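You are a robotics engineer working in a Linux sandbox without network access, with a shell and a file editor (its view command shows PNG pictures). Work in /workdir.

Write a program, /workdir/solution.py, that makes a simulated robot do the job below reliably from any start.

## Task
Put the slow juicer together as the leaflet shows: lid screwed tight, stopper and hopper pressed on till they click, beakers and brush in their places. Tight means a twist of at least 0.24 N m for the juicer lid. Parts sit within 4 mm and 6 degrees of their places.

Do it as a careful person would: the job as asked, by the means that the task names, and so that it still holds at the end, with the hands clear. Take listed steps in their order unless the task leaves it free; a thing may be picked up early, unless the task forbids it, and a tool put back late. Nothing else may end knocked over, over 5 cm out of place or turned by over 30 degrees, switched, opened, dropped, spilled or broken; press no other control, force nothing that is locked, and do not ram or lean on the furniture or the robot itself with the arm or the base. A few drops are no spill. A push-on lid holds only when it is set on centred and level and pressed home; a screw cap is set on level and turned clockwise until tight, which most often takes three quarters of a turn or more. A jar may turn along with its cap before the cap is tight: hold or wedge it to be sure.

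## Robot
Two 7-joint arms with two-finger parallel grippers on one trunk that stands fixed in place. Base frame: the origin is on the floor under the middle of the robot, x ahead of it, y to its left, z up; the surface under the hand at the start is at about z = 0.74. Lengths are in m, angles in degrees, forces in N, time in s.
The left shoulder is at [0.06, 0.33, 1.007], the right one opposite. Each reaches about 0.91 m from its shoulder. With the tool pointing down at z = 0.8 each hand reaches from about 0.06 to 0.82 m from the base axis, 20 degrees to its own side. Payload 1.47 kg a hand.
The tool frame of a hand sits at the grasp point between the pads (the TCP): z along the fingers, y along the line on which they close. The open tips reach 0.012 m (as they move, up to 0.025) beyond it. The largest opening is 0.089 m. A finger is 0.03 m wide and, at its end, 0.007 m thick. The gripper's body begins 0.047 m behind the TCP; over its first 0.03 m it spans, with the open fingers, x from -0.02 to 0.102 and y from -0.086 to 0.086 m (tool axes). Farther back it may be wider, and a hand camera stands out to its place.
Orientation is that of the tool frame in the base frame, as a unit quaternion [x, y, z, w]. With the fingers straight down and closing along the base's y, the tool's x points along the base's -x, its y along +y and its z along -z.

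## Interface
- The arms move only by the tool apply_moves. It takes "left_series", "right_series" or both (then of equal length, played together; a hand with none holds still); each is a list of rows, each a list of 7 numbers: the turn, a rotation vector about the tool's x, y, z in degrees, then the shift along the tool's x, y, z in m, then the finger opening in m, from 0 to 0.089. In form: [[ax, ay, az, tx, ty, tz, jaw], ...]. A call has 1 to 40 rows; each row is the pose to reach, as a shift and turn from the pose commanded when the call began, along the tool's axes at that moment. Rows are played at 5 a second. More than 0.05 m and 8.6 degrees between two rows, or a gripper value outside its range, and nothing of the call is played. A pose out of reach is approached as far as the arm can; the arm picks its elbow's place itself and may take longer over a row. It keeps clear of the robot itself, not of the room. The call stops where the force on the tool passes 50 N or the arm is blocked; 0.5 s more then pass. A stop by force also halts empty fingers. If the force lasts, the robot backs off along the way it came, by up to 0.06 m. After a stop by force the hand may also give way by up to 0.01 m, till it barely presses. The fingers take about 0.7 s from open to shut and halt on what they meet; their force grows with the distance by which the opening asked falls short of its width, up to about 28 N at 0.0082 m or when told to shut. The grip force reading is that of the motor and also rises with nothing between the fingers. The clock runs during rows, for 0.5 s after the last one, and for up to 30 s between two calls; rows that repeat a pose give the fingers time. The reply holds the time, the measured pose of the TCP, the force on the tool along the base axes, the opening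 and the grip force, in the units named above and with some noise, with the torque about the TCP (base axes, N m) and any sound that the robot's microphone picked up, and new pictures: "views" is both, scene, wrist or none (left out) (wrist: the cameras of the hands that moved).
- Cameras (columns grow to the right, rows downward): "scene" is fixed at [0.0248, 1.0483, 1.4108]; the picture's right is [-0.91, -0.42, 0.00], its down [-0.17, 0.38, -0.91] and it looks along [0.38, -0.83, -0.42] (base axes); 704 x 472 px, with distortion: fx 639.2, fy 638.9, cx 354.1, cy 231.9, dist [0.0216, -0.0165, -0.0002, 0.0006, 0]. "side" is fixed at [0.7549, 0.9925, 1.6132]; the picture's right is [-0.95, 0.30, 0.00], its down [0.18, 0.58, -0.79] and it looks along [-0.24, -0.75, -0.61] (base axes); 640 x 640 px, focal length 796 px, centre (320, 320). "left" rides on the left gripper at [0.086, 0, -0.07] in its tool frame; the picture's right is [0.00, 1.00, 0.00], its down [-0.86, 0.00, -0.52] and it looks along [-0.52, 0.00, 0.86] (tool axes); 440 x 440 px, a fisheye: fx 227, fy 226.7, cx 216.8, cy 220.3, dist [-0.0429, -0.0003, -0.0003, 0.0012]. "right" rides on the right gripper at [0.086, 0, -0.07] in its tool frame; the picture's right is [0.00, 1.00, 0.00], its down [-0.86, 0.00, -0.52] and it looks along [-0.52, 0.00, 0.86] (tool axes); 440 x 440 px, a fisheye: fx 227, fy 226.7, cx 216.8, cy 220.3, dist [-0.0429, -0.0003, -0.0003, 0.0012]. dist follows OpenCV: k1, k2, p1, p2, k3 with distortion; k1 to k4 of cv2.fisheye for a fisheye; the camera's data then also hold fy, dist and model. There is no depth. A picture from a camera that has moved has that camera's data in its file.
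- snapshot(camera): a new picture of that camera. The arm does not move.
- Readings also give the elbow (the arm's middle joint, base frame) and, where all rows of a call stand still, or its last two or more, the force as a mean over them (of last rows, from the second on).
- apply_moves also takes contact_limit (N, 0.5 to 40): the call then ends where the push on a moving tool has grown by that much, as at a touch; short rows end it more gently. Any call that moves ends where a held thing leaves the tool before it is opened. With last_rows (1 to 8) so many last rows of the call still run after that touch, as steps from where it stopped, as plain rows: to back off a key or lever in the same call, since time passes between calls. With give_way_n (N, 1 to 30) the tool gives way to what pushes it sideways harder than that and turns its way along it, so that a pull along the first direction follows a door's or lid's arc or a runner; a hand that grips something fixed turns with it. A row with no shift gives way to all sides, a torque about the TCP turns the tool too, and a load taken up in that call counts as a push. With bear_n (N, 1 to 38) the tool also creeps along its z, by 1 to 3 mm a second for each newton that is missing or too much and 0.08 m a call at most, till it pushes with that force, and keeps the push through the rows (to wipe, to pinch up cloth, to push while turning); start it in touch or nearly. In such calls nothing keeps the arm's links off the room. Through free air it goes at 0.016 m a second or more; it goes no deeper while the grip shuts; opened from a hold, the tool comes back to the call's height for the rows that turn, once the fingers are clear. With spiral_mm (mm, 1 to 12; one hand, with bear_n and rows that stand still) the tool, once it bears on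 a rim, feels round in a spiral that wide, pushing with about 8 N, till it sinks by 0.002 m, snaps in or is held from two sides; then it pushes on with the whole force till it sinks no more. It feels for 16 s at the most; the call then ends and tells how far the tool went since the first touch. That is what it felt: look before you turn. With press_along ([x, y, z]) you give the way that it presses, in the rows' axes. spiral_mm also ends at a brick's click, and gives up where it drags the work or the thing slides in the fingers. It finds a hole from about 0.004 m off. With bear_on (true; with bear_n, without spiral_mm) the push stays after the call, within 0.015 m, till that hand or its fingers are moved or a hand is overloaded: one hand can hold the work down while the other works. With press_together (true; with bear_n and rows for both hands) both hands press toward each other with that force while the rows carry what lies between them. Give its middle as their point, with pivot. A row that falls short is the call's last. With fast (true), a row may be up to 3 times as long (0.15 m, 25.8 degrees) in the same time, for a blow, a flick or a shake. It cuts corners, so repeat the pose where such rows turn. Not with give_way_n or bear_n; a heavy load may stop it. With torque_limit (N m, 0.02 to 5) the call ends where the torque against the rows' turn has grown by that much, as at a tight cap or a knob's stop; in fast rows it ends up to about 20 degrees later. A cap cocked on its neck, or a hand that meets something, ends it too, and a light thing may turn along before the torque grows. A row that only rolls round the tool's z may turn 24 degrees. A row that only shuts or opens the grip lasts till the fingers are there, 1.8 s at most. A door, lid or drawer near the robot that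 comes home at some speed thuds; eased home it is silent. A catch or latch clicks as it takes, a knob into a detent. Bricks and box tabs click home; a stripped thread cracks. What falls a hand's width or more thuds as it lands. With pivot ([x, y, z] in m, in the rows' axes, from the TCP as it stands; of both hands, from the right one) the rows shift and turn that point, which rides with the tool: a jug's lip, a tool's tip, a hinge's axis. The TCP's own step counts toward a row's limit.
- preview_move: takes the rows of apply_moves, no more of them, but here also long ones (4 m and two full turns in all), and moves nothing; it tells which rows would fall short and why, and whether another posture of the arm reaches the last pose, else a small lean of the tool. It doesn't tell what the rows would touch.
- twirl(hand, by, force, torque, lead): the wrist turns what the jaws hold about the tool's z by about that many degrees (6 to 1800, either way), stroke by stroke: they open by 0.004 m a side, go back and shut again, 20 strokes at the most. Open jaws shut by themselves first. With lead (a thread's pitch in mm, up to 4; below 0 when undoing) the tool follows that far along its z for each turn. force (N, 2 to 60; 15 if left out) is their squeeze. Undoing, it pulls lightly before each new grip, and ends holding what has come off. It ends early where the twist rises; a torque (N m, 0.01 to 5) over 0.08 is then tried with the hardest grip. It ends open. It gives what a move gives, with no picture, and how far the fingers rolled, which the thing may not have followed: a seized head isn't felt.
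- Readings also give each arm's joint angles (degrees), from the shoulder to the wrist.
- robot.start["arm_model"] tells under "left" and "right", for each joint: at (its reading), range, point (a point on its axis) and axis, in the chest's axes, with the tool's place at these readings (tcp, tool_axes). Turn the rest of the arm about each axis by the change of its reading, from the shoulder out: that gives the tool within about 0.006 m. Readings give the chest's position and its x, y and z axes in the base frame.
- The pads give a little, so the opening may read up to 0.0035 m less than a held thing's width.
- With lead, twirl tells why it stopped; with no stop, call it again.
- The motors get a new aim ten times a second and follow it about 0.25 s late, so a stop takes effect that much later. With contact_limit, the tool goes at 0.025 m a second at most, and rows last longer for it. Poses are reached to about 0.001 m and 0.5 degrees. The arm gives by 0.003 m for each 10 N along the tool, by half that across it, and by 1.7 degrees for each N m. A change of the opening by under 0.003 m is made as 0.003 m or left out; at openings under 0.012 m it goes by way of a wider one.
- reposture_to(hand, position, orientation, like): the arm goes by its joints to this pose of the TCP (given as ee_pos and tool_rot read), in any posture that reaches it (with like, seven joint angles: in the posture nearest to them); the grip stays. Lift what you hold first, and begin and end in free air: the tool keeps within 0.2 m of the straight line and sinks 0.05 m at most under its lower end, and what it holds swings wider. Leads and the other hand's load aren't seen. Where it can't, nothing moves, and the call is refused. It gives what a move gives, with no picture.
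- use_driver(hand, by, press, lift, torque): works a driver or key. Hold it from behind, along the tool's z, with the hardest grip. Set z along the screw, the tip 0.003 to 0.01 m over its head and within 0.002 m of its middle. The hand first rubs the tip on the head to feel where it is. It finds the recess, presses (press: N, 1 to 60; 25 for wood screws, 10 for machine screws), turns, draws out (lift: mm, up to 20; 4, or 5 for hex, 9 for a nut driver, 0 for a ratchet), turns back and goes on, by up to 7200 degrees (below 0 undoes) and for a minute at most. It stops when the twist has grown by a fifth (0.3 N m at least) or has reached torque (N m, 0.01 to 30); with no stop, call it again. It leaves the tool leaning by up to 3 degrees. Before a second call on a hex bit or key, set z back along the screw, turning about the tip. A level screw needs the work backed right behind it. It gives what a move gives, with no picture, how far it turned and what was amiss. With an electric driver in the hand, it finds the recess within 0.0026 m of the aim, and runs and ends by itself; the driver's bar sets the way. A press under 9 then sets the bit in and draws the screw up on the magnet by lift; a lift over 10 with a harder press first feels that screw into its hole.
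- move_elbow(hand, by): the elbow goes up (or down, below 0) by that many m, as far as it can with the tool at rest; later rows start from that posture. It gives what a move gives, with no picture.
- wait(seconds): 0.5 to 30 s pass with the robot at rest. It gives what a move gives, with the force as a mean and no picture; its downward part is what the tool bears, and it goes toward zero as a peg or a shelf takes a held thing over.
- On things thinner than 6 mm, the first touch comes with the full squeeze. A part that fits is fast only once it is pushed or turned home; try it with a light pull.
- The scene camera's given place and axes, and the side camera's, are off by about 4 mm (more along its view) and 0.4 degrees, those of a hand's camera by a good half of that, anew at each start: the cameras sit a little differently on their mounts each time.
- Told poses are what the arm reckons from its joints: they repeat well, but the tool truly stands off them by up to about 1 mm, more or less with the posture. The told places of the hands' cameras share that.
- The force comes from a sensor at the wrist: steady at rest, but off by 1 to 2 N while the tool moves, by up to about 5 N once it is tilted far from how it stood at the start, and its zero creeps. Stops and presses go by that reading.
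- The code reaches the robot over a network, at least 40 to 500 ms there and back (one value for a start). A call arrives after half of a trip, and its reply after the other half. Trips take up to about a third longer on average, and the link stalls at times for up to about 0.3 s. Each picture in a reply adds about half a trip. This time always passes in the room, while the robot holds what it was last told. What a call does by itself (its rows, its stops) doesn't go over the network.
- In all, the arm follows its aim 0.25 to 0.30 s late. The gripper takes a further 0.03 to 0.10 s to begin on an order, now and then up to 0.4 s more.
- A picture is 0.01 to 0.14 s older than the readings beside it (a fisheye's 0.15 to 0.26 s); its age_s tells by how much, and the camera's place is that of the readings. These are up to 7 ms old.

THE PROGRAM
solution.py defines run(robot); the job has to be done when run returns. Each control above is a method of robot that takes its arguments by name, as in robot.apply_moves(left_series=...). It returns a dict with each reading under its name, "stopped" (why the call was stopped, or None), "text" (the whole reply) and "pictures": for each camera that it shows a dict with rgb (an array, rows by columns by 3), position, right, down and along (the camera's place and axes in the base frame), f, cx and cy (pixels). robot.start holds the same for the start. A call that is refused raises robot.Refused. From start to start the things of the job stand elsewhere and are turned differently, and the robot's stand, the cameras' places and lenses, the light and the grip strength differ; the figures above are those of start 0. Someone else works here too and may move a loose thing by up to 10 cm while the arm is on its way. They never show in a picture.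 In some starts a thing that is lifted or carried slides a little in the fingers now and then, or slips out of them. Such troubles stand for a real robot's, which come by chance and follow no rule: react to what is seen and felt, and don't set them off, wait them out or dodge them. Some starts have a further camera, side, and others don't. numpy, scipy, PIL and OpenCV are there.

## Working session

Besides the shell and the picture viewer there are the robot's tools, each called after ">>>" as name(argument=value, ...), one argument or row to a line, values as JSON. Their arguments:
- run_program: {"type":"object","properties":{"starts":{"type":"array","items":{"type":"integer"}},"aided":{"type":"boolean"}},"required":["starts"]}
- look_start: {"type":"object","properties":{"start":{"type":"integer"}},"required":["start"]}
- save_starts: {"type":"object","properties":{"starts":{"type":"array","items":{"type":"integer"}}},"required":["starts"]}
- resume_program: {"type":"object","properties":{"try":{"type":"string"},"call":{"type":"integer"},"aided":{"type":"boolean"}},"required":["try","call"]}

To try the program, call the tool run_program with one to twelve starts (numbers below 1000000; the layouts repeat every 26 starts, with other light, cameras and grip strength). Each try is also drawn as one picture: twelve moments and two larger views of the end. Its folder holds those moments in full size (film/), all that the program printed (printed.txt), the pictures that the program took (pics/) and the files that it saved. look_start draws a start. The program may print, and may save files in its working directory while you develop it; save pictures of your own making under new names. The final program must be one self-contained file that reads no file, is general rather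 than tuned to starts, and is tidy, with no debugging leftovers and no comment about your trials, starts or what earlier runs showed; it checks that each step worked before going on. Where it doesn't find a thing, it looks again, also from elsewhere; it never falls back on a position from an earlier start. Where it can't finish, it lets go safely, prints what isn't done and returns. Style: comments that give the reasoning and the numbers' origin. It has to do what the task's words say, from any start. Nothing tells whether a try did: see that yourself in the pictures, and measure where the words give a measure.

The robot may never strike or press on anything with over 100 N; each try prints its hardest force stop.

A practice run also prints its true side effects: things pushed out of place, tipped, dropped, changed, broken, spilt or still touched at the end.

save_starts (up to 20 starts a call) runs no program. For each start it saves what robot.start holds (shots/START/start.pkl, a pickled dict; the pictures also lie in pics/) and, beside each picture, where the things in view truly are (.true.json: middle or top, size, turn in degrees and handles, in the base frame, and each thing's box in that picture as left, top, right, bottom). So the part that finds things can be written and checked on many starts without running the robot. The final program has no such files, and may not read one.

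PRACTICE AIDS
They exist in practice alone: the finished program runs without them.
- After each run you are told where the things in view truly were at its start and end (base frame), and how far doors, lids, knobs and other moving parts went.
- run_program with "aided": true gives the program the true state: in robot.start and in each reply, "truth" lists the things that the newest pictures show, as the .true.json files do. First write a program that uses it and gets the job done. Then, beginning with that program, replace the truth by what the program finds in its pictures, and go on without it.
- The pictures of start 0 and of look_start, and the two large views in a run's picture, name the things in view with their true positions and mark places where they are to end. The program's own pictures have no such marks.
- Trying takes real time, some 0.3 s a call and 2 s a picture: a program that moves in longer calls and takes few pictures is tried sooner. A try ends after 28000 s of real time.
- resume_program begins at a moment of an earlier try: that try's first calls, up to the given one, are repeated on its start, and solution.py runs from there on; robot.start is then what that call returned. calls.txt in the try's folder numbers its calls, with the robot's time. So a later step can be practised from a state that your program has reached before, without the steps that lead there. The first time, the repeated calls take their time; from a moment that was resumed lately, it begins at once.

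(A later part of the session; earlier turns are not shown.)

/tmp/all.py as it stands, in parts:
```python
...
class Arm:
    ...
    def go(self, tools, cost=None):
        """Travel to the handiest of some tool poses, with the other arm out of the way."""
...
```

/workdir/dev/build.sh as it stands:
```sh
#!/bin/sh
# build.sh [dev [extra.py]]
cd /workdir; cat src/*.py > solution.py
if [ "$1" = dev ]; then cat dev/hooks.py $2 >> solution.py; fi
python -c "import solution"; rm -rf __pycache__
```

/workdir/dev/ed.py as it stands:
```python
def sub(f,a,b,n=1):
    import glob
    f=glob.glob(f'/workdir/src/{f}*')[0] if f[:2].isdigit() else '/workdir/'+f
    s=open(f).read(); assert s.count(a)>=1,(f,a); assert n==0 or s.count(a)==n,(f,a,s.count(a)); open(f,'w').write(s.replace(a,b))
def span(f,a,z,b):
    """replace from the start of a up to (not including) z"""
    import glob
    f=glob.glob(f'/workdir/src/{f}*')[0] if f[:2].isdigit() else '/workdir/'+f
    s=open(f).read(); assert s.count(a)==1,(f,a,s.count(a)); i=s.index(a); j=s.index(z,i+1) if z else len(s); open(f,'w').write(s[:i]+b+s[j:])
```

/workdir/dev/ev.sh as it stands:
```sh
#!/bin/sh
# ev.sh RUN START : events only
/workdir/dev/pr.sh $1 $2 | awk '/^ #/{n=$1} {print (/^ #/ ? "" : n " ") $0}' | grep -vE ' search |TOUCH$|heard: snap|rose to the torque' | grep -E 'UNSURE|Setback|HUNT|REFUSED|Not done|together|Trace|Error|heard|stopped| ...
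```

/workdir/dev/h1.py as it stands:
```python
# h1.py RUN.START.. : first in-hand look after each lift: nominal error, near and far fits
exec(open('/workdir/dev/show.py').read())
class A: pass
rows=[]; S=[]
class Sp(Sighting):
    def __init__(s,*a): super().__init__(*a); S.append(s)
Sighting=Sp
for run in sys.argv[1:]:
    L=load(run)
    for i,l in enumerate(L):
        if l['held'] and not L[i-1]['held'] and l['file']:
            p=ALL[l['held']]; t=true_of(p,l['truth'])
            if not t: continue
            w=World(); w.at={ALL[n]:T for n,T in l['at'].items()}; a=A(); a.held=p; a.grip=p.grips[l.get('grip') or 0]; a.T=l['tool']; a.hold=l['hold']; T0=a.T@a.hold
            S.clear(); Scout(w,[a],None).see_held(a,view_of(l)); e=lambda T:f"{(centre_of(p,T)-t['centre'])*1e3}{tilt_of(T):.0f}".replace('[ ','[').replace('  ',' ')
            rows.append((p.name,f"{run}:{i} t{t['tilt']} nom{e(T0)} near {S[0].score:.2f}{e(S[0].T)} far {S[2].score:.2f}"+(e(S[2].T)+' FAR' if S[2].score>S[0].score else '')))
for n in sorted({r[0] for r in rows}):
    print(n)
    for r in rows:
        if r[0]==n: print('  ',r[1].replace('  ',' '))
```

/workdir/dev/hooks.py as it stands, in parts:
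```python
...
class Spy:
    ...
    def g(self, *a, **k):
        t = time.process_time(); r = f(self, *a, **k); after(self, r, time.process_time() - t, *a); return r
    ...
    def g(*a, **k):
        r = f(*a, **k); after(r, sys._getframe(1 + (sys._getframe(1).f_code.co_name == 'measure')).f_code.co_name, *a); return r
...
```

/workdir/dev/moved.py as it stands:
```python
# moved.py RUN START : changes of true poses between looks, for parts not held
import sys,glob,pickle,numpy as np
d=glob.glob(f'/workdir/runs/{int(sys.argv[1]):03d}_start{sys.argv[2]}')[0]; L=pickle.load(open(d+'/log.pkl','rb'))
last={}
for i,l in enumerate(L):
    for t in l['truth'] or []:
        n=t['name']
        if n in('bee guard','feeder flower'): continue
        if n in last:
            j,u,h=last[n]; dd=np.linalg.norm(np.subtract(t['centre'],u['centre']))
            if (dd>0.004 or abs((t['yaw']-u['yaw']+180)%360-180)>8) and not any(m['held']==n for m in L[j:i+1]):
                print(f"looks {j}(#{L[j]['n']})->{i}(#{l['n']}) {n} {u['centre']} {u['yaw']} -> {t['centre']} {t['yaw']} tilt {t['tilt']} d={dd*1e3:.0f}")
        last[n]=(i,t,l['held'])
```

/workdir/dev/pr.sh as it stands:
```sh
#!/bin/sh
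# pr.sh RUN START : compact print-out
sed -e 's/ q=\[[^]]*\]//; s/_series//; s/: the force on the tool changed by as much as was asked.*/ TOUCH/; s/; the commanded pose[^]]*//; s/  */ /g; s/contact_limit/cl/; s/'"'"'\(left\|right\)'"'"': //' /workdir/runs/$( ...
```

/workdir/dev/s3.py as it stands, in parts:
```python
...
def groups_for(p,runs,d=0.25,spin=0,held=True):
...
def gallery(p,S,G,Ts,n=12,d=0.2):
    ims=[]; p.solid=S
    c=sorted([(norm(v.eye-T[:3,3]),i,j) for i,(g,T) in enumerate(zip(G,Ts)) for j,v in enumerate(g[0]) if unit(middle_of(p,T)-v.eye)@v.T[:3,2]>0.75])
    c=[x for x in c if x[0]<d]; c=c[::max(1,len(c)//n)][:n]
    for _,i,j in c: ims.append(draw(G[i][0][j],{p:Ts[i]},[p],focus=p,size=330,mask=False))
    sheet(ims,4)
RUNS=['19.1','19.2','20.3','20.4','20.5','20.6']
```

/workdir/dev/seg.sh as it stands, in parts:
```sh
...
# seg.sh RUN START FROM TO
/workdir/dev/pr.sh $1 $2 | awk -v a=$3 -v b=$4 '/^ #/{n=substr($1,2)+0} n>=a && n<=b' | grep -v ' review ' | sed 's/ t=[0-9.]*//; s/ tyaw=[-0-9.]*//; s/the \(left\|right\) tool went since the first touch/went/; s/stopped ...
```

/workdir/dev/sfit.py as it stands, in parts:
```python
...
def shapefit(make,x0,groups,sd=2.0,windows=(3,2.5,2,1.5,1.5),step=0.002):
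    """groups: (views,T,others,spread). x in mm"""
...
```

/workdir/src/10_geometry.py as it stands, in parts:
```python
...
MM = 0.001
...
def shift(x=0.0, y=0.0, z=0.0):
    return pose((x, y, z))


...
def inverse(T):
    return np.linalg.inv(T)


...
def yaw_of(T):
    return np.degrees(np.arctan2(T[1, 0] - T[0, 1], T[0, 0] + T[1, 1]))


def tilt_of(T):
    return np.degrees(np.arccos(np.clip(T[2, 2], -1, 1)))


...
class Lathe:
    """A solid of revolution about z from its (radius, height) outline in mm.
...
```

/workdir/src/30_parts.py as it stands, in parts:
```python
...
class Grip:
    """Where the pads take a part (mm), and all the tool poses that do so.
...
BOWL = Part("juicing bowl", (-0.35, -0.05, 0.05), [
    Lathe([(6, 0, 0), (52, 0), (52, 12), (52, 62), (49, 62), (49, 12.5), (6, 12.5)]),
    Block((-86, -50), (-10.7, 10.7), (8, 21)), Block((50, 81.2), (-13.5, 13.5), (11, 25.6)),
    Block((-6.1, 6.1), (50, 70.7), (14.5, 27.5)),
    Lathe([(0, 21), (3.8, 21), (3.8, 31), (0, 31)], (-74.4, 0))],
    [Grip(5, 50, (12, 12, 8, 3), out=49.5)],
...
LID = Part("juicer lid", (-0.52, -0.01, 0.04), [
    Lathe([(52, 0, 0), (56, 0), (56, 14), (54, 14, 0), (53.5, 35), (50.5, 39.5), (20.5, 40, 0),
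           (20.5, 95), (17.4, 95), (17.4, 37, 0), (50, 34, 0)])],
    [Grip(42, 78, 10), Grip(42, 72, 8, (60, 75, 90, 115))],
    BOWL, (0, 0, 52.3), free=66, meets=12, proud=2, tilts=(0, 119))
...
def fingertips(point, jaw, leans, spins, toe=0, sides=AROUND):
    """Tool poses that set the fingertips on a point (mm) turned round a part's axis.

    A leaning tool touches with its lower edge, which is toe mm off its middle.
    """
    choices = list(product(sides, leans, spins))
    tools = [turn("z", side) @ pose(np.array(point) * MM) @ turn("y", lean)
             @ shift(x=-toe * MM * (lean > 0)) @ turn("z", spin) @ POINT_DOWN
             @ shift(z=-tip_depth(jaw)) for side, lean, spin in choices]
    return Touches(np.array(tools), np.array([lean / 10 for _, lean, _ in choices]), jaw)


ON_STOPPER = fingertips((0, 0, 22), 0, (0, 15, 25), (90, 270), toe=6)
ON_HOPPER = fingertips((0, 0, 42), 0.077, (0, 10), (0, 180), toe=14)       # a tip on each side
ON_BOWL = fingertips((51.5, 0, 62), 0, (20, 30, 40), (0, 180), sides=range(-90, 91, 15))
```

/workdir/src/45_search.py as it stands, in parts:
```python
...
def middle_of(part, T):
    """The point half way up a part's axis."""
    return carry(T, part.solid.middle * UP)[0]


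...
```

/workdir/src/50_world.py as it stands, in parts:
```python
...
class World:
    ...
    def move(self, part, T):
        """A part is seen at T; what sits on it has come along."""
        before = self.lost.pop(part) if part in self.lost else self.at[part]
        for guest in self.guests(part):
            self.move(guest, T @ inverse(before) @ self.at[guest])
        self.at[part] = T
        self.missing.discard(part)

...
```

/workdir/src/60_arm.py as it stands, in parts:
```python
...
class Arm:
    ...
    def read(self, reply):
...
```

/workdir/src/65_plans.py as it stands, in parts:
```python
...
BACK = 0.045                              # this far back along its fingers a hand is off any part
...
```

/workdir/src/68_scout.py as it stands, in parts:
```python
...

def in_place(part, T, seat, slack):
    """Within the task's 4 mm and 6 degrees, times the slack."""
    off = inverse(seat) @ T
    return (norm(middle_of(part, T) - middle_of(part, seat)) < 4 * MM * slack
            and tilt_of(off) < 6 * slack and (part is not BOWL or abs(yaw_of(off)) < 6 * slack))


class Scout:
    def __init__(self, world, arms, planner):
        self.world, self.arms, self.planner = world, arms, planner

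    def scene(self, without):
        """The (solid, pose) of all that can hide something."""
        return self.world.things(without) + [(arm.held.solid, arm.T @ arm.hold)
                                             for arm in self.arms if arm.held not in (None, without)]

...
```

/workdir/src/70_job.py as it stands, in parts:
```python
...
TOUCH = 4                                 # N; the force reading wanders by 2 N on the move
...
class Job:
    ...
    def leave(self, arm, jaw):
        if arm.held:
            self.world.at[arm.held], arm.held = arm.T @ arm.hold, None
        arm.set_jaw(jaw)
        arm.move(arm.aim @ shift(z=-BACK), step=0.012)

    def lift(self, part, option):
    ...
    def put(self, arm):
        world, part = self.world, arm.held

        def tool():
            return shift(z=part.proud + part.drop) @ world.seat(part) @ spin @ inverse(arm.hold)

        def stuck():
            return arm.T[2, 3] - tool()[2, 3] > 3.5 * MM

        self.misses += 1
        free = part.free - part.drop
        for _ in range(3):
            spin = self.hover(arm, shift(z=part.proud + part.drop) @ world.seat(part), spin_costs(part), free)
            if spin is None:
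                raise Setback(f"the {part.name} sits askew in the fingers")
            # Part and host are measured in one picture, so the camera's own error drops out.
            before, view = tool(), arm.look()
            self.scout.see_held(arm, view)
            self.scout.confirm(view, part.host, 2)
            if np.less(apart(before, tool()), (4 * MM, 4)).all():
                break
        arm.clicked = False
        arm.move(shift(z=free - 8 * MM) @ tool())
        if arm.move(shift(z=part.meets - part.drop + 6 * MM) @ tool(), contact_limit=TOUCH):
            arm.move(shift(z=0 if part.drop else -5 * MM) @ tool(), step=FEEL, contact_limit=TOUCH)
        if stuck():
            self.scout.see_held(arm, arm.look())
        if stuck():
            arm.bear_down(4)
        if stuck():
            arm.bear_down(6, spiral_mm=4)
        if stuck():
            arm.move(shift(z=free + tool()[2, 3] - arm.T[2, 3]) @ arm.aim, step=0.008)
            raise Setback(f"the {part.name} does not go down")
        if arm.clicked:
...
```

```bash
cd /workdir; export OMP_NUM_THREADS=1; cat > /tmp/a.py <<'E'
exec(open('/workdir/dev/s3.py').read())
G=groups_for(LID,RUNS); print([len(g[0]) for g in G])
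mk=lambda a,b,c,d,e,f,g,h,i:[Lathe([(52, 0, 0), (a, 0), (a, b), (54, b, 0), (c, d), (e, f), (g, 40, 0),(g, h), (i, h), (i, 37, 0), (50, 34, 0)])]
S,Ts=shapefit(mk,[56,14,53.5,35,50.5,39.5,20.5,95,17.4],G,sd=2)
gallery(LID,S,G,Ts,8,0.26)
E
python /tmp/a.py
```

```text
[5, 1, 1, 2, 5, 1, 1, 2, 2, 1, 1, 2, 2, 1, 1, 2, 2, 1, 1, 2, 3, 1, 1, 2, 4]
x [56.19, 13.96, 53.12, 35.43, 50.16, 39.99, 20.77, 94.87, 17.3]
sd [0.02, 0.11, 0.02, 0.06, 0.02, 0.06, 0.02, 0.05, 0.02] rms 0.46 w 0.49
```

View /workdir/v/a.png

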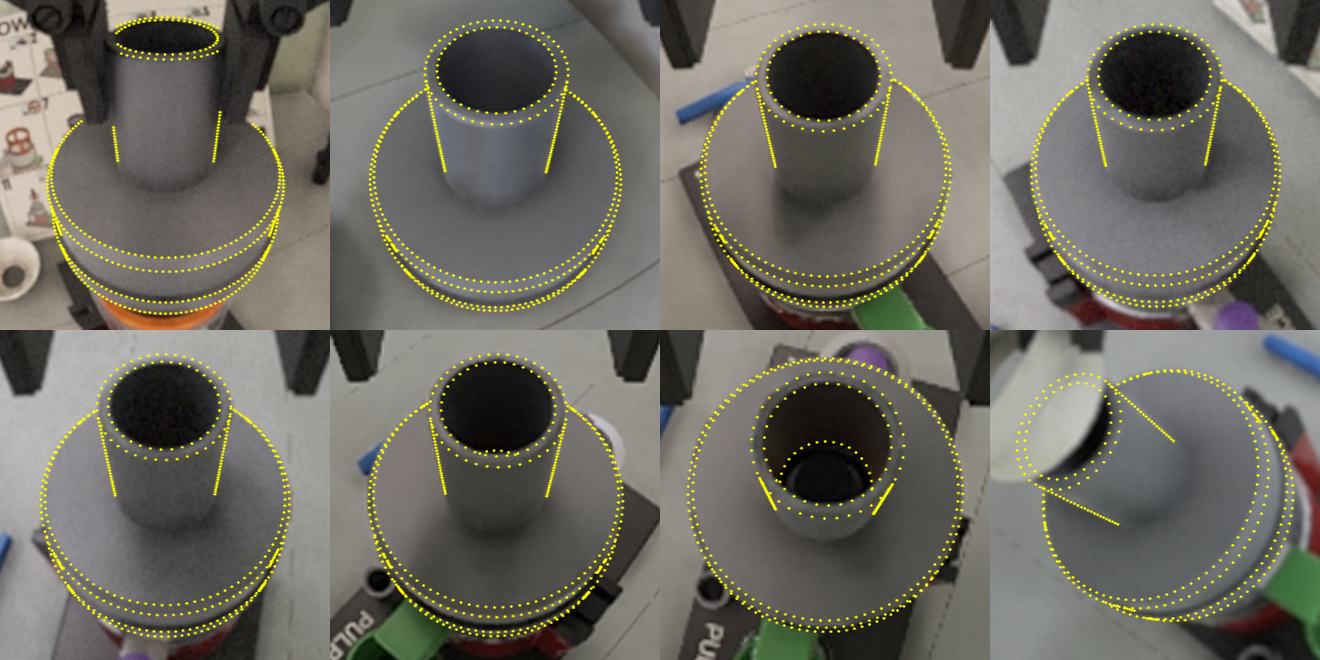

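```bash
cd /workdir; export OMP_NUM_THREADS=1; python - <<'E'
exec(open('dev/ed.py').read())
span('30',"    Lathe([(52, 0, 0), (56, 0)","    [Grip(42, 78","""    Lathe([(52, 0, 0), (56.2, 0), (56.2, 14), (54, 14, 0), (53.2, 35.4, 0), (50.2, 40, 0),
           (20.7, 40, 0), (20.7, 95), (17.3, 95), (17.3, 37, 0), (50, 34, 0)])],
""")
E
python dev/h1.py 19.1 19.2 20.3 20.4 20.5 20.6 | grep -A6 'juicer lid'; for s in 3 4 5 6; do dev/pr.sh 20 $s | grep -E -A14 'PLAN juicer lid' | tail -0; done; dev/pr.sh 20 4 | awk '/PLAN juicer lid/{f=1} /PLAN food/{f=0} f' | grep -v review | sed 's/ t=[0-9.]*//; s/ tyaw=[-0-9.]*//; s/M=\[[^]]*\] //' | cut -c1-170 | grep -v repos
```

```text
juicer lid
   19.1:45 t0 nom[-0.3 1.1 -0.5]0 near 0.70[-0.6 2.8 -0.9]2 far 0.64
   19.2:49 t0 nom[-0.1 0.7 -0.2]0 near 0.81[-0.3 -0.6 -0.4]0 far 0.78
   20.3:49 t0 nom[-0.4 -0.3 -0.4]0 near 0.69[-1.3 0.3 -0.5]2 far 0.62
   20.4:44 t0 nom[-0.3 0.5 -0.4]0 near 0.70[0.5 1.1 -0.3]1 far 0.65
   20.5:37 t0 nom[0.9 0.2 -0.6]0 near 0.75[0.5 0.4 -0.7]1 far 0.71
   20.6:43 t0 nom[0.2 -0.3 -0.3]0 near 0.66[-0.2 -0.4 -0.1]1 far 0.60
PLAN juicer lid cost=1.9 right grip=0 pitch=15 0.6s
 #236 apply r p=[ 300.2 -330.5 1046.9] F=[-0.8, 0.2, 0.0] w=62.1 {1} 
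 #239 wait r p=[ 706.2 -399.9 878.7] F=[-0.3, -0.2, 0.2] w=62.1 {} 
 confirm juicer lid s=0.54 n=441 c=[ 711.2 -414.4 787.5] yaw=2.9 tilt=0.0 | err=[0.2 0.6 0.5] ttilt=0
 #241 apply r p=[ 709.6 -410.7 831.1] F=[-0.5, 0.1, 0.0] w=62.1 {4, 'cl': 6} 
 #242 apply r p=[ 709.9 -410.7 831.4] F=[-1.1, 0.2, -0.2] w=41.6 {1} 
 #243 apply r p=[ 710. -411. 866.] F=[-0.5, -0.5, -1.3] w=41.6 {6} 
 #244 apply r p=[ 610.6 -40.6 1063.5] F=[-0.5, -0.5, -1.2] w=41.6 {40} 
 #245 apply r p=[ 638. 27.9 1056.5] F=[-0.5, -0.6, -1.0] w=41.6 {7} 
 #246 wait r p=[ 638. 27.7 1056.5] F=[-0.5, -0.4, -1.2] w=41.6 {} 
 swung juicer lid s=0.68 n=463 c=[ 642.7 26.9 1012.4] yaw=54.3 tilt=1.1 | err=[ 0.7 0.9 -0.6] ttilt=0 d=0.7
 confirm juicing bowl s=0.66 n=173 c=[639. 37.5 876. ] yaw=9.4 tilt=0.0 | err=[-1. 1.5 0. ] ttilt=0
 #248 apply r p=[ 636.5 29.5 1049.4] F=[-1.2, -0.1, -0.5] w=41.6 {1} 
 #249 apply r p=[ 636.7 28.9 1009.2] F=[-0.5, 0.0, -0.8] w=41.6 {3, 'cl': 4} 
 #250 apply r p=[637.3 28.9 990.7] F=[-0.6, -0.5, 0.3] w=41.6 {12, 'cl': 4} ["stopped in row 12 (right hand) TOUCH
 #251 apply r p=[636.1 29.9 990.7] F=[-0.2, -0.4, 0.7] w=62.1 {1} 
 #252 apply r p=[ 623.8 34.3 1034.5] F=[-0.2, -0.1, 0.2] w=62.1 {4} 
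 #253 wait r p=[ 624.1 33.9 1034. ] F=[-0.3, -0.4, 0.3] w=62.1 {} 
 sight_seated juicer lid s=0.65 n=446 c=[641.8 28.1 946.5] yaw=54.4 tilt=0.9 | err=[-0.2 1.1 -0.5] ttilt=0 d=1.1
 in_place juicer lid True off=[-0.3 -0.2 -0.3] tilt=0.9 yaw=45.0
 in_place juicer lid True off=[-0.3 -0.2 -0.3] tilt=0.9 yaw=45.0
 in_place juicer lid True off=[-0.3 -0.2 -0.3] tilt=0.9 yaw=45.0
 #256 apply l p=[ 299.6 329.6 1046.4] F=[0.1, -0.4, 0.3] w=62.1 {1} 
 #258 wait l p=[ 642. 27.8 1035.9] F=[0.1, -0.5, 0.3] w=62.1 {} 
 confirm juicer lid s=0.73 n=432 c=[641.4 26.3 946.8] yaw=54.4 tilt=0.0 | err=[-0.6 -0.7 -0.2] ttilt=0
 #260 apply l p=[641.3 26.1 991.2] F=[0.2, -0.3, 0.3] w=62.1 {4, 'cl': 6} 
 #261 twirl l p=[642.2 28.2 988.7] F=[0.0, -0.3, 0.3] w=62.8 {'by': 720, 'torque': 0.38, 'lead': 4} ['fingers rolled: 173.0', 'strokes: 4', 'stopped: the twist at the wri
 #262 twirl l p=[642. 28.1 989.2] F=[0.1, -0.5, 0.2] w=62.1 {'by': 45, 'torque': 0.38, 'lead': 4} ['fingers rolled: 1.0', 'strokes: 2', 'stopped: the twist at the wrist r
 #263 apply l p=[642. 28.1 989.2] F=[0.1, -0.5, 0.3] w=62.1 {1} 
 #264 apply l p=[ 642. 27.9 1034.1] F=[0.3, -0.2, 0.1] w=62.1 {4} 
 #265 wait l p=[ 641.9 27.8 1034.2] F=[0.3, -0.2, 0.2] w=62.1 {} 
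 sight_seated juicer lid s=0.76 n=434 c=[641.7 27.6 944.2] yaw=54.4 tilt=0.4 | err=[-0.3 -0.4 0.2] ttilt=0 d=1.3
 in_place juicer lid True off=[-0.4 -0.8 -0.6] tilt=0.4 yaw=45.0
 in_place juicer lid True off=[-0.4 -0.8 -0.6] tilt=0.4 yaw=45.0
 in_place juicer lid True off=[-0.4 -0.8 -0.6] tilt=0.4 yaw=45.0
PLAN juicer hopper cost=0.3 left grip=0 pitch=35 0.8s
 #267 apply l p=[ 641.9 27.8 1034.2] F=[0.2, -0.2, 0.2] w=20.0 {1} 
 #270 wait l p=[742.2 255.8 884.9] F=[0.3, -0.6, 0.1] w=20.0 {} 
 confirm juicer hopper s=0.78 n=255 c=[760.8 182.9 761. ] yaw=-0.0 tilt=0.0 | err=[ 0.8 -2.1 0. ] ttilt=0
 #272 apply l p=[741.5 253.7 824.6] F=[0.3, -0.4, 0.1] w=20.0 {3, 'cl': 6} 
 #273 wait l p=[741.6 253.8 825. ] F=[0.3, -0.4, 0.1] w=20.0 {} 
 confirm juicer hopper s=0.73 n=326 c=[760.5 182.6 761. ] yaw=-0.0 tilt=0.0 | err=[ 0.5 -2.4 0. ] ttilt=0
 #275 apply l p=[748.2 228. 788.7] F=[0.3, -0.5, 0.1] w=20.0 {4, 'cl': 6} 
 #276 apply l p=[748.3 228.3 789. ] F=[-0.5, -0.3, 3.1] w=4.4 {1} 
 #277 apply l p=[748.2 228.9 822.3] F=[0.2, -0.7, -0.2] w=4.4 {6} 
 #278 apply l p=[ 634.3 73.9 1061.9] F=[0.4, -0.4, -0.2] w=4.4 {36} 
 #279 wait l p=[ 634.4 74.1 1061.9] F=[0.4, -0.4, -0.3] w=4.4 {} 
 swung juicer hopper s=0.73 n=282 c=[ 641.7 26.9 1035.1] yaw=-6.4 tilt=1.2 | err=[-0.3 -3.1 1.1] ttilt=2 d=1.2
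 confirm juicer lid s=0.60 n=352 c=[643. 25.4 944.8] yaw=54.4 tilt=0.0 | err=[ 1. -2.6 0.8] ttilt=0
 #281 apply l p=[ 635.6 73.7 1053.1] F=[0.5, -0.4, 0.0] w=4.4 {1} 
 #282 apply l p=[ 635.6 73.3 1046.4] F=[0.3, -0.4, -0.1] w=4.4 {1, 'cl': 4} 
 #283 apply l p=[ 635.6 72.6 1027.1] F=[0.5, -0.3, 0.8] w=4.4 {13, 'cl': 4} ["stopped in row 13 (left hand) TOUCH
 #284 apply l p=[ 635.5 72.6 1027.1] F=[0.3, -0.4, 0.2] w=20.0 {1} 
 #285 apply l p=[ 631.3 99.2 1063.9] F=[0.3, 0.0, -0.1] w=20.0 {4} 
 #286 wait l p=[ 631.3 99. 1063.6] F=[0.4, -0.3, 0.2] w=20.0 {} 
 sight_seated juicer hopper s=0.79 n=304 c=[ 643.5 26.1 1001.9] yaw=-5.6 tilt=0.4 | err=[ 0.5 -1.9 1.9] ttilt=0 d=1.6
 in_place juicer hopper True off=[0.5 0.7 1.4] tilt=0.4 yaw=-60.0
 in_place juicer hopper True off=[0.5 0.7 1.4] tilt=0.4 yaw=-60.0
 in_place juicer hopper True off=[0.5 0.7 1.4] tilt=0.4 yaw=-60.0
 #288 apply l p=[ 631.5 98.9 1063.5] F=[0.2, -0.5, 0.2] w=76.8 {1} 
 #290 wait l p=[ 646.8 25.3 1083.8] F=[0.0, -0.4, 0.4] w=76.8 {} 
 confirm juicer hopper s=0.85 n=287 c=[ 642.9 27.1 1000.5] yaw=-5.6 tilt=0.0 | err=[-0.1 -0.9 0.5] ttilt=0
 #292 apply l p=[ 652.7 23.3 1052.3] F=[0.3, 0.0, 0.9] w=76.8 {2, 'cl': 4} 
 #293 apply l p=[ 653.1 23.6 1041. ] F=[-0.1, -0.3, 1.2] w=76.8 {11, 'cl': 3} ["stopped in row 8 (left hand) TOUCH
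 #294 apply l p=[ 652.7 20.8 1037.3] F=[-2.4, -2.1, 9.9] w=78.9 {5, 'bear_n': 12} 
 #295 apply l p=[ 649.3 12.8 1032.4] F=[-4.7, -10.5, 14.3] w=75.7 {5, 'bear_n': 20} 
 #296 apply l p=[ 652.7 19. 1011.2] F=[-1.7, -4.8, 12.5] w=83.5 {5, 'bear_n': 29} 
 #297 apply l p=[ 652.9 16.1 1004.3] F=[-6.3, -6.0, 30.9] w=83.5 {5, 'bear_n': 38} ['heard: snap']
 #298 apply l p=[ 643.9 22.2 1025.7] F=[-1.1, -3.5, 4.1] w=74.7 {4} ['stopped in row 4 (left hand): the held thing left the tool]
 #299 wait l p=[ 644.4 23.2 1026.8] F=[-1.4, -4.1, 5.5] w=75.9 {} 
 sight_seated juicer hopper s=0.72 n=315 c=[644.5 29.8 997.8] yaw=-5.6 tilt=0.4 | err=[ 0.5 -0.2 -1.2] ttilt=0 d=3.3
 in_place juicer hopper True off=[ 1.5 4.4 -1.2] tilt=0.4 yaw=-60.0
 in_place juicer hopper True off=[ 1.5 4.4 -1.2] tilt=0.4 yaw=-60.0
 in_place juicer hopper True off=[ 1.5 4.4 -1.2] tilt=0.4 yaw=-60.0
```

```bash
cd /workdir; export OMP_NUM_THREADS=1; python - <<'E'
exec(open('dev/ed.py').read())
sub('30',"A leaning tool touches with its lower edge, which is toe mm off its middle.","A leaning tool touches with its lower edge, so it is set back by toe mm for each degree.")
sub('30',"shift(x=-toe * MM * (lean > 0))","shift(x=-toe * MM * lean)")
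span('30',"ON_STOPPER = ","ON_BOWL = ","""ON_STOPPER = fingertips((0, 0, 22), 0, (0, 15, 25), (90, 270), toe=0.28)
IN_HOPPER = fingertips((0, 0, 22), 0.03, (0, 10, 20), (0, 180), toe=0.35)     # the funnel centres them
""")
sub('70','ON_HOPPER','IN_HOPPER',0)
span('68',"def in_place(","class Scout","""def in_place(part, T, seat, slack):
    \"\"\"Down and upright within the task's 4 mm and 6 degrees, times the slack.

    No seat has over 2.5 mm of play sideways, so there it is enough to be on the right one.
    \"\"\"
    off, (x, y, z) = inverse(seat) @ T, middle_of(part, T) - middle_of(part, seat)
    return (np.hypot(x, y) < 8 * MM and abs(z) < 4 * MM * slack and tilt_of(off) < 6 * slack
            and (part is not BOWL or abs(yaw_of(off)) < 6 * slack))


""")
span('70',"        def stuck():","        self.misses += 1","""        def stuck(by=3.5 * MM):
            return arm.T[2, 3] - tool()[2, 3] > by

""")
sub('70',"""        if stuck():
            arm.move(shift(z=free + tool()""","""        # A part that jams half way in for the second time may settle once the fingers let go.
        if stuck() and (self.misses < 2 or stuck(part.meets / 2)):
            arm.move(shift(z=free + tool()""")
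sub('70',"""        arm.move(arm.aim @ shift(z=-BACK), step=0.012)
""","""        back = arm.aim @ shift(z=-BACK)
        if not arm.move(back, step=0.012):            # a call also ends where the fingers come free
            arm.move(back, contact_limit=TOUCH)
""")
E
dev/build.sh dev
```

```text
(no output)
```

>>> run_program(
  starts=[7,8,9,10,11,12],
  aided=true,
)

```text
start 7: the program ran to its end; ended at 411 s after 225 calls; force stops 0; side effects: none; picture: runs/021_start7/film.png
truly, at the start (base frame, m): juicer base middle [0.584, -0.028, 0.815], turned -89.0 degrees; juice beaker middle [0.311, 0.173, 0.775], turned 51.0 degrees; pulp beaker middle [0.564, -0.343, 0.775], turned 103.0 degrees; foam sieve middle [0.367, -0.034, 0.753], turned -170.0 degrees; juicing bowl middle [0.55, 0.268, 0.771], turned -93.0 degrees; wiper frame middle [0.334, -0.337, 0.77], turned -126.0 degrees; strainer cone middle [0.49, -0.232, 0.775], turned 86.0 degrees; auger middle [0.751, 0.08, 0.782], turned -168.0 degrees; food pusher middle [0.741, -0.216, 0.788], turned -11.0 degrees; cleaning brush middle [0.447, -0.093, 0.748], turned -7.0 degrees; spout stopper middle [0.726, -0.041, 0.751], turned 17.0 degrees; juicer lid middle [0.756, -0.379, 0.787], turned 93.0 degrees; juicer hopper middle [0.72, 0.231, 0.761], turned 93.0 degrees
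truly, at the end (base frame, m): juicer base middle [0.584, -0.028, 0.815], turned -89.0 degrees; juice beaker middle [0.581, 0.067, 0.787], turned 81.0 degrees; pulp beaker middle [0.586, -0.124, 0.787], turned 109.0 degrees; foam sieve middle [0.582, 0.067, 0.817], turned -173.0 degrees; juicing bowl middle [0.595, -0.027, 0.876], turned -90.0 degrees; wiper frame middle [0.334, -0.337, 0.77], turned -126.0 degrees; strainer cone middle [0.49, -0.232, 0.775], turned 86.0 degrees; auger middle [0.751, 0.08, 0.782], turned -168.0 degrees; food pusher middle [0.741, -0.216, 0.788], turned -11.0 degrees; cleaning brush middle [0.447, -0.093, 0.748], turned -7.0 degrees; spout stopper middle [0.685, 0.043, 0.75], turned 169.0 degrees; juicer lid middle [0.756, -0.379, 0.787], turned 93.0 degrees; juicer hopper middle [0.72, 0.231, 0.761], turned 93.0 degrees; feeder flower middle [0.485, 0.415, 0.746], turned -44.0 degrees; bee guard middle [0.555, 0.415, 0.748], turned 90.0 degrees; bee guard middle [0.625, 0.415, 0.748], turned 90.0 degrees

start 8: the program ran to its end; ended at 660 s after 358 calls; force stops 0; side effects: none; picture: runs/021_start8/film.png
truly, at the start (base frame, m): juicer base middle [0.592, -0.04, 0.815], turned -91.0 degrees; juice beaker middle [0.47, 0.147, 0.775], turned 89.0 degrees; pulp beaker middle [0.445, -0.193, 0.775], turned 55.0 degrees; foam sieve middle [0.372, 0.037, 0.753], turned 46.0 degrees; juicing bowl middle [0.686, 0.286, 0.771], turned -95.0 degrees; wiper frame middle [0.482, -0.362, 0.77], turned 151.0 degrees; strainer cone middle [0.669, -0.255, 0.775], turned -170.0 degrees; auger middle [0.751, -0.114, 0.782], turned 65.0 degrees; food pusher middle [0.847, -0.295, 0.788], turned 93.0 degrees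; cleaning brush middle [0.438, -0.076, 0.748], turned -20.0 degrees; spout stopper middle [0.548, 0.171, 0.751], turned -49.0 degrees; juicer lid middle [0.661, -0.394, 0.787], turned 77.0 degrees; juicer hopper middle [0.334, 0.22, 0.761], turned -159.0 degrees
truly, at the end (base frame, m): juicer base middle [0.592, -0.04, 0.815], turned -91.0 degrees; juice beaker middle [0.593, 0.055, 0.787], turned 70.0 degrees; pulp beaker middle [0.591, -0.135, 0.787], turned 77.0 degrees; foam sieve middle [0.593, 0.055, 0.817], turned 26.0 degrees; juicing bowl middle [0.603, -0.038, 0.876], turned -91.0 degrees; wiper frame middle [0.594, -0.04, 0.888], turned 179.0 degrees; strainer cone middle [0.592, -0.04, 0.893], turned -162.0 degrees; auger middle [0.592, -0.038, 0.903], turned 73.0 degrees; food pusher middle [0.594, -0.04, 0.998], turned 96.0 degrees; cleaning brush middle [0.534, -0.096, 0.808], turned -92.0 degrees; spout stopper middle [0.594, 0.034, 0.878], turned -64.0 degrees; juicer lid middle [0.593, -0.04, 0.944], turned -104.0 degrees; juicer hopper middle [0.593, -0.04, 0.999], turned 167.0 degrees; feeder flower middle [0.485, 0.415, 0.746], turned -44.0 degrees; feeder flower middle [0.485, 0.485, 0.746], turned -67.0 degrees; bee guard middle [0.555, 0.415, 0.748], turned 90.0 degrees

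start 9: the program ran to its end; ended at 692 s after 345 calls; force stops 0; side effects: none; picture: runs/021_start9/film.png
truly, at the start (base frame, m): juicer base middle [0.625, -0.006, 0.815], turned -83.0 degrees; juice beaker middle [0.358, 0.064, 0.775], turned -120.0 degrees; pulp beaker middle [0.704, -0.244, 0.775], turned -23.0 degrees; foam sieve middle [0.404, 0.222, 0.753], turned 120.0 degrees; juicing bowl middle [0.627, 0.29, 0.771], turned 85.0 degrees; wiper frame middle [0.321, -0.098, 0.77], turned 127.0 degrees; strainer cone middle [0.393, -0.359, 0.775], turned -58.0 degrees; auger middle [0.823, -0.343, 0.782], turned 125.0 degrees; food pusher middle [0.384, -0.246, 0.788], turned -46.0 degrees; cleaning brush middle [0.445, -0.069, 0.748], turned -7.0 degrees; spout stopper middle [0.751, 0.106, 0.751], turned -112.0 degrees; juicer lid middle [0.57, -0.291, 0.787], turned -65.0 degrees; juicer hopper middle [0.778, 0.278, 0.761], turned -91.0 degrees; feeder flower middle [0.485, 0.415, 0.746], turned -44.0 degrees; bee guard middle [0.555, 0.415, 0.748], turned 90.0 degrees; bee guard middle [0.625, 0.415, 0.748], turned 90.0 degrees
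truly, at the end (base frame, m): juicer base middle [0.625, -0.006, 0.815], turned -83.0 degrees; juice beaker middle [0.614, 0.089, 0.787], turned -144.0 degrees; pulp beaker middle [0.637, -0.101, 0.787], turned -10.0 degrees; foam sieve middle [0.614, 0.089, 0.817], turned 93.0 degrees; juicing bowl middle [0.634, -0.003, 0.876], turned -83.0 degrees; wiper frame middle [0.624, -0.005, 0.888], turned -173.0 degrees; strainer cone middle [0.624, -0.006, 0.893], turned -61.0 degrees; auger middle [0.623, -0.005, 0.903], turned 121.0 degrees; food pusher middle [0.625, -0.004, 0.998], turned -25.0 degrees; cleaning brush middle [0.577, -0.069, 0.808], turned -85.0 degrees; spout stopper middle [0.615, 0.068, 0.878], turned -132.0 degrees; juicer lid middle [0.624, -0.005, 0.944], turned 139.0 degrees; juicer hopper middle [0.624, -0.005, 0.999], turned -97.0 degrees; feeder flower middle [0.485, 0.415, 0.746], turned -44.0 degrees; feeder flower middle [0.485, 0.485, 0.746], turned -67.0 degrees; bee guard middle [0.555, 0.415, 0.748], turned 90.0 degrees

start 10: the program ran to its end; ended at 785 s after 353 calls; force stops 0; side effects: none; picture: runs/021_start10/film.png
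truly, at the start (base frame, m): juicer base middle [0.59, -0.03, 0.815], turned -90.0 degrees; juice beaker middle [0.341, 0.014, 0.775], turned 2.0 degrees; pulp beaker middle [0.417, -0.15, 0.775], turned 176.0 degrees; foam sieve middle [0.419, 0.313, 0.753], turned -41.0 degrees; juicing bowl middle [0.571, 0.249, 0.771], turned -170.0 degrees; wiper frame middle [0.662, -0.252, 0.77], turned -140.0 degrees; strainer cone middle [0.43, -0.262, 0.775], turned -124.0 degrees; auger middle [0.733, 0.094, 0.782], turned -46.0 degrees; food pusher middle [0.718, -0.382, 0.788], turned -125.0 degrees; cleaning brush middle [0.442, -0.011, 0.748], turned -7.0 degrees; spout stopper middle [0.755, -0.021, 0.751], turned 53.0 degrees; juicer lid middle [0.613, -0.407, 0.787], turned -91.0 degrees; juicer hopper middle [0.738, 0.324, 0.761], turned 172.0 degrees; feeder flower middle [0.485, 0.415, 0.746], turned -44.0 degrees; bee guard middle [0.555, 0.415, 0.748], turned 90.0 degrees; feeder flower middle [0.485, 0.485, 0.746], turned -67.0 degrees
truly, at the end (base frame, m): juicer base middle [0.59, -0.03, 0.815], turned -90.0 degrees; juice beaker middle [0.59, 0.066, 0.787], turned -13.0 degrees; pulp beaker middle [0.59, -0.125, 0.787], turned -164.0 degrees; foam sieve middle [0.59, 0.066, 0.817], turned -87.0 degrees; juicing bowl middle [0.601, -0.028, 0.876], turned -90.0 degrees; wiper frame middle [0.591, -0.03, 0.888], turned -178.0 degrees; strainer cone middle [0.59, -0.029, 0.893], turned -112.0 degrees; auger middle [0.591, -0.03, 0.903], turned -50.0 degrees; food pusher middle [0.591, -0.03, 0.998], turned -119.0 degrees; cleaning brush middle [0.533, -0.086, 0.808], turned -91.0 degrees; spout stopper middle [0.591, 0.045, 0.878], turned 99.0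 degrees; juicer lid middle [0.591, -0.029, 0.944], turned 119.0 degrees; juicer hopper middle [0.591, -0.029, 0.999], turned 173.0 degrees; feeder flower middle [0.485, 0.415, 0.746], turned -44.0 degrees; feeder flower middle [0.485, 0.485, 0.746], turned -67.0 degrees; bee guard middle [0.555, 0.415, 0.748], turned 90.0 degrees

start 11: the program ran to its end; ended at 670 s after 346 calls; force stops 0; side effects: none; picture: runs/021_start11/film.png
truly, at the start (base frame, m): juicer base middle [0.576, -0.012, 0.815], turned -91.0 degrees; juice beaker middle [0.355, 0.077, 0.775], turned 124.0 degrees; pulp beaker middle [0.329, -0.124, 0.775], turned -164.0 degrees; foam sieve middle [0.429, 0.278, 0.753], turned -67.0 degrees; juicing bowl middle [0.654, 0.284, 0.771], turned -96.0 degrees; wiper frame middle [0.302, -0.326, 0.77], turned 5.0 degrees; strainer cone middle [0.59, -0.278, 0.775], turned -77.0 degrees; auger middle [0.712, -0.169, 0.782], turned -74.0 degrees; food pusher middle [0.733, -0.283, 0.788], turned -140.0 degrees; cleaning brush middle [0.431, -0.085, 0.748], turned 27.0 degrees; spout stopper middle [0.693, 0.13, 0.751], turned 177.0 degrees; juicer lid middle [0.651, -0.411, 0.787], turned 83.0 degrees; juicer hopper middle [0.726, 0.022, 0.761], turned 84.0 degrees; feeder flower middle [0.485, 0.415, 0.746], turned -44.0 degrees; bee guard middle [0.555, 0.415, 0.748], turned 90.0 degrees; bee guard middle [0.625, 0.415, 0.748], turned 90.0 degrees
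truly, at the end (base frame, m): juicer base middle [0.576, -0.012, 0.815], turned -91.0 degrees; juice beaker middle [0.577, 0.083, 0.787], turned 90.0 degrees; pulp beaker middle [0.575, -0.108, 0.787], turned -159.0 degrees; foam sieve middle [0.578, 0.082, 0.817], turned -86.0 degrees; juicing bowl middle [0.586, -0.01, 0.876], turned -91.0 degrees; wiper frame middle [0.577, -0.011, 0.888], turned -1.0 degrees; strainer cone middle [0.576, -0.011, 0.893], turned -80.0 degrees; auger middle [0.577, -0.013, 0.903], turned -83.0 degrees; food pusher middle [0.577, -0.011, 0.998], turned -140.0 degrees; cleaning brush middle [0.519, -0.066, 0.808], turned -92.0 degrees; spout stopper middle [0.578, 0.063, 0.878], turned 163.0 degrees; juicer lid middle [0.577, -0.011, 0.944], turned -68.0 degrees; juicer hopper middle [0.577, -0.011, 0.999], turned 82.0 degrees; feeder flower middle [0.485, 0.415, 0.746], turned -44.0 degrees; feeder flower middle [0.485, 0.485, 0.746], turned -67.0 degrees; bee guard middle [0.555, 0.415, 0.748], turned 90.0 degrees

start 12: the program ran to its end; ended at 773 s after 381 calls; force stops 0; side effects: none; picture: runs/021_start12/film.png
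truly, at the start (base frame, m): juicer base middle [0.598, -0.028, 0.815], turned -86.0 degrees; juice beaker middle [0.393, 0.088, 0.775], turned -106.0 degrees; pulp beaker middle [0.426, -0.201, 0.775], turned -98.0 degrees; foam sieve middle [0.498, 0.3, 0.753], turned 113.0 degrees; juicing bowl middle [0.628, 0.262, 0.771], turned -92.0 degrees; wiper frame middle [0.446, -0.386, 0.77], turned -75.0 degrees; strainer cone middle [0.631, -0.255, 0.775], turned -85.0 degrees; auger middle [0.758, -0.119, 0.782], turned -103.0 degrees; food pusher middle [0.752, -0.258, 0.788], turned -9.0 degrees; cleaning brush middle [0.462, -0.026, 0.748], turned 2.0 degrees; spout stopper middle [0.818, 0.27, 0.751], turned -97.0 degrees; juicer lid middle [0.682, -0.408, 0.787], turned -145.0 degrees; juicer hopper middle [0.76, 0.185, 0.761], turned 90.0 degrees; feeder flower middle [0.485, 0.415, 0.746], turned -44.0 degrees; bee guard middle [0.555, 0.415, 0.748], turned 90.0 degrees; feeder flower middle [0.485, 0.485, 0.746], turned -67.0 degrees
truly, at the end (base frame, m): juicer base middle [0.599, -0.028, 0.815], turned -86.0 degrees; juice beaker middle [0.593, 0.067, 0.787], turned -132.0 degrees; pulp beaker middle [0.605, -0.123, 0.787], turned -81.0 degrees; foam sieve middle [0.594, 0.067, 0.817], turned 113.0 degrees; juicing bowl middle [0.608, -0.026, 0.876], turned -86.0 degrees; wiper frame middle [0.599, -0.028, 0.888], turned 5.0 degrees; strainer cone middle [0.598, -0.028, 0.893], turned -81.0 degrees; auger middle [0.598, -0.03, 0.903], turned -102.0 degrees; food pusher middle [0.599, -0.029, 0.998], turned -6.0 degrees; cleaning brush middle [0.545, -0.087, 0.808], turned -89.0 degrees; spout stopper middle [0.594, 0.046, 0.878], turned -167.0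 degrees; juicer lid middle [0.599, -0.028, 0.944], turned 54.0 degrees; juicer hopper middle [0.599, -0.028, 0.999], turned 93.0 degrees; feeder flower middle [0.485, 0.415, 0.746], turned -44.0 degrees; feeder flower middle [0.485, 0.485, 0.746], turned -67.0 degrees; bee guard middle [0.555, 0.415, 0.748], turned 90.0 degrees
```

```bash
cd /workdir; for s in 7 8 9 10 11 12; do echo "== $s"; dev/ev.sh 21 $s; done; python dev/moved.py 21 7
```

```text
== 7
#119 Setback: the fingers met something
#128 Setback: the fingers met something
#151  swung spout stopper s=0.94 n=9 UNSURE c=[591.7 45.4 886.6] tilt=0.2 | err=[ 0.7 0.4 -0.4] ttilt=0 d=0.1
#151  swung spout stopper s=0.67 n=8 UNSURE c=[592. 50.2 888.1] tilt=54.2 | err=[1. 5.2 1.1] ttilt=0 d=1.0
#151  swung spout stopper s=0.72 n=8 UNSURE c=[591.8 48.4 886.7] tilt=36.1 | err=[ 0.8 3.4 -0.3] ttilt=0 d=1.3
#151  swung spout stopper s=0.90 n=8 UNSURE c=[591.7 46.4 885.9] tilt=17.9 | err=[ 0.7 1.4 -1.1] ttilt=0 d=1.3
#151  swung spout stopper s=0.97 n=8 UNSURE c=[591.2 39.9 889.6] tilt=53.8 | err=[ 0.2 -5.1 2.6] ttilt=0 d=0.6
 #154 t=289.2 apply r p=[596.4 38.5 901.4] F=[-0.4, -0.5, 1.5] w=20.0 {5, 'bear_n': 6, 'spiral_mm': 4} ['the right tool went since the first touch: [0.0053, -0.004, -0.00
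 #155 t=290.3 apply r p=[596.4 38.4 901.2] F=[0.2, 0.0, 0.1] w=40.9 {1} ['heard: thud']
#157  sight_seated spout stopper s=-0.15 n=19 UNSURE c=[591.2 45.6 878.6] tilt=0.1 | err=[-93.8 2.6 128.6] ttilt=85 d=0.4
#161  sight_seated spout stopper s=0.70 n=11 UNSURE c=[582.2 43.8 868.3] tilt=5.2 | err=[-102.8 0.8 118.3] ttilt=85 d=12.9
#167  in_place spout stopper False off=[ -9.1 3. -17.2] tilt=4.9 yaw=90.0
#167 Setback: the spout stopper is not in its place
#167 PLAN spout stopper cost=7.3 left grip=1 pitch=45 0.3s
#178 Setback: the fingers missed the spout stopper
#178 PLAN spout stopper none 1.9s
#178 Setback: no hand can get at the spout stopper
#191  in_place spout stopper False off=[ 93.9 -4.7 -128.8] tilt=85.0 yaw=11.3
#191 HUNT spout stopper c=[684.8 40.6 749.7] tilt=85.0 | err=[-0.2 -2.4 -0.3] ttilt=85 4s
#191 PLAN spout stopper none 1.8s
#191 Setback: no hand can get at the spout stopper
#202  in_place spout stopper False off=[ 100. -2.5 -128.8] tilt=85.0 yaw=4.5
#202 HUNT spout stopper c=[684.8 40.9 749.7] tilt=85.0 | err=[-0.2 -2.1 -0.3] ttilt=85 5s
#202 PLAN spout stopper none 2.0s
#202 Setback: no hand can get at the spout stopper
#212  in_place spout stopper False off=[ 99.6 -3. -128.8] tilt=85.0 yaw=5.2
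#212 HUNT spout stopper c=[684.8 40.7 749.7] tilt=85.0 | err=[-0.2 -2.3 -0.3] ttilt=85 3s
#212 PLAN spout stopper none 1.9s
#212 Setback: no hand can get at the spout stopper
#221  in_place spout stopper False off=[ 99.6 -3. -128.8] tilt=85.0 yaw=5.3
#221 HUNT spout stopper c=[684.8 40.7 749.7] tilt=85.0 | err=[-0.2 -2.3 -0.3] ttilt=85 3s
#221 PLAN spout stopper none 1.8s
#221 Setback: no hand can get at the spout stopper
#223 Not done: spout stopper, wiper frame, strainer cone, auger, juicer lid, juicer hopper, food pusher, cleaning brush
#223 cpu 70.066726431
== 8
#92  confirm juicing bowl s=0.03 n=507 UNSURE c=[688.6 288. 771. ] tilt=0.0 | err=[-26.4 -53. 0. ] ttilt=0
#92 Setback: the juicing bowl is not where it was
#105  in_place juicing bowl False off=[ 112.8 377.8 -105. ] tilt=0.0 yaw=-4.2
#105 HUNT juicing bowl c=[715.1 339.1 771. ] tilt=0.0 | err=[ 0.1 -1.9 0. ] ttilt=0 6s
 #278 t=520.4 apply r p=[ 594.7 -40.4 1042.2] F=[0.4, -0.2, 0.1] w=29.9 {4} ['stopped in row 4 (right hand): the held thing left the tool]
#356 The juicer is put together.
#356 cpu 79.599353416
== 9
 #267 t=551.7 apply l p=[ 616.2 -4.5 1044.1] F=[0.3, 0.4, 0.2] w=30.0 {4} ['stopped in row 4 (left hand): the held thing left the tool]
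#343 The juicer is put together.
#343 cpu 66.74368169
== 10
 #266 t=594.6 apply r p=[ 590.1 -29.3 1041.5] F=[0.0, 0.5, 0.0] w=29.6 {4} ['stopped in row 4 (right hand): the held thing left the tool]
#309  swung cleaning brush s=0.36 n=158 UNSURE c=[531.2 -81.1 832.5] tilt=0.5 | err=[ 0.2 -3.1 0.5] ttilt=6 d=0.9
#309  swung cleaning brush s=0.31 n=152 UNSURE c=[520. -83. 823.7] tilt=63.2 | err=[-11. -5. -8.3] ttilt=6 d=11.4
 #312 t=699.5 apply l p=[505.3 -85.4 822.8] F=[0.8, 0.4, -0.3] w=16.0 {5, 'bear_n': 6, 'spiral_mm': 4} ['the left tool went since the first touch: [-0.004, -0.0015, -0.00
#351 The juicer is put together.
#351 cpu 73.158304962
== 11
 #264 t=515.4 apply r p=[ 576.5 -11.6 1042.5] F=[0.3, -0.3, 0.3] w=30.4 {4} ['stopped in row 4 (right hand): the held thing left the tool]
#344 The juicer is put together.
#344 cpu 68.287196193
== 12
#54 Setback: the pulp beaker slipped out of the fingers
 #55 t=128.4 apply r p=[ 604. -124.6 843. ] F=[-0.2, 0.1, 0.0] w=0.0 {2} ['stopped in row 1 (right hand): the held thing left the tool]
#67  in_place pulp beaker False off=[ 2.9 -2. 4.3] tilt=9.0 yaw=3.8
#67 HUNT pulp beaker c=[ 607.6 -126.7 791.3] tilt=9.0 | err=[ 0.6 -0.7 0.3] ttilt=9 2s
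 #286 t=584.2 apply r p=[ 599.6 -29.4 1034.5] F=[0.6, -0.5, -0.8] w=30.5 {4} ['stopped in row 3 (right hand): the held thing left the tool]
#329  swung cleaning brush s=0.35 n=120 UNSURE c=[542.6 -80.7 812.7] tilt=1.4 | err=[ 0.6 -0.7 0.7] ttilt=6 d=2.3
#329  swung cleaning brush s=0.37 n=96 UNSURE c=[543. -80.4 816.9] tilt=17.6 | err=[ 1. -0.4 4.9] ttilt=6 d=1.3
#329  swung cleaning brush s=0.31 n=149 UNSURE c=[541.8 -80.1 810.2] tilt=18.3 | err=[-0.2 -0.1 -1.8] ttilt=6 d=4.3
#329  swung cleaning brush s=0.27 n=154 UNSURE c=[539. -81.8 809.7] tilt=29.1 | err=[-3. -1.8 -2.3] ttilt=6 d=6.4
 #332 t=684.5 apply l p=[517.5 -86.4 821.6] F=[0.7, -0.2, 1.0] w=16.1 {5, 'bear_n': 6, 'spiral_mm': 4} ['the left tool went since the first touch: [-0.0036, -0.0012, -0.0
#335  in_place cleaning brush False off=[-5.4 3.6 0.6] tilt=11.1 yaw=90.2
#379 The juicer is put together.
#379 cpu 76.522590798
```

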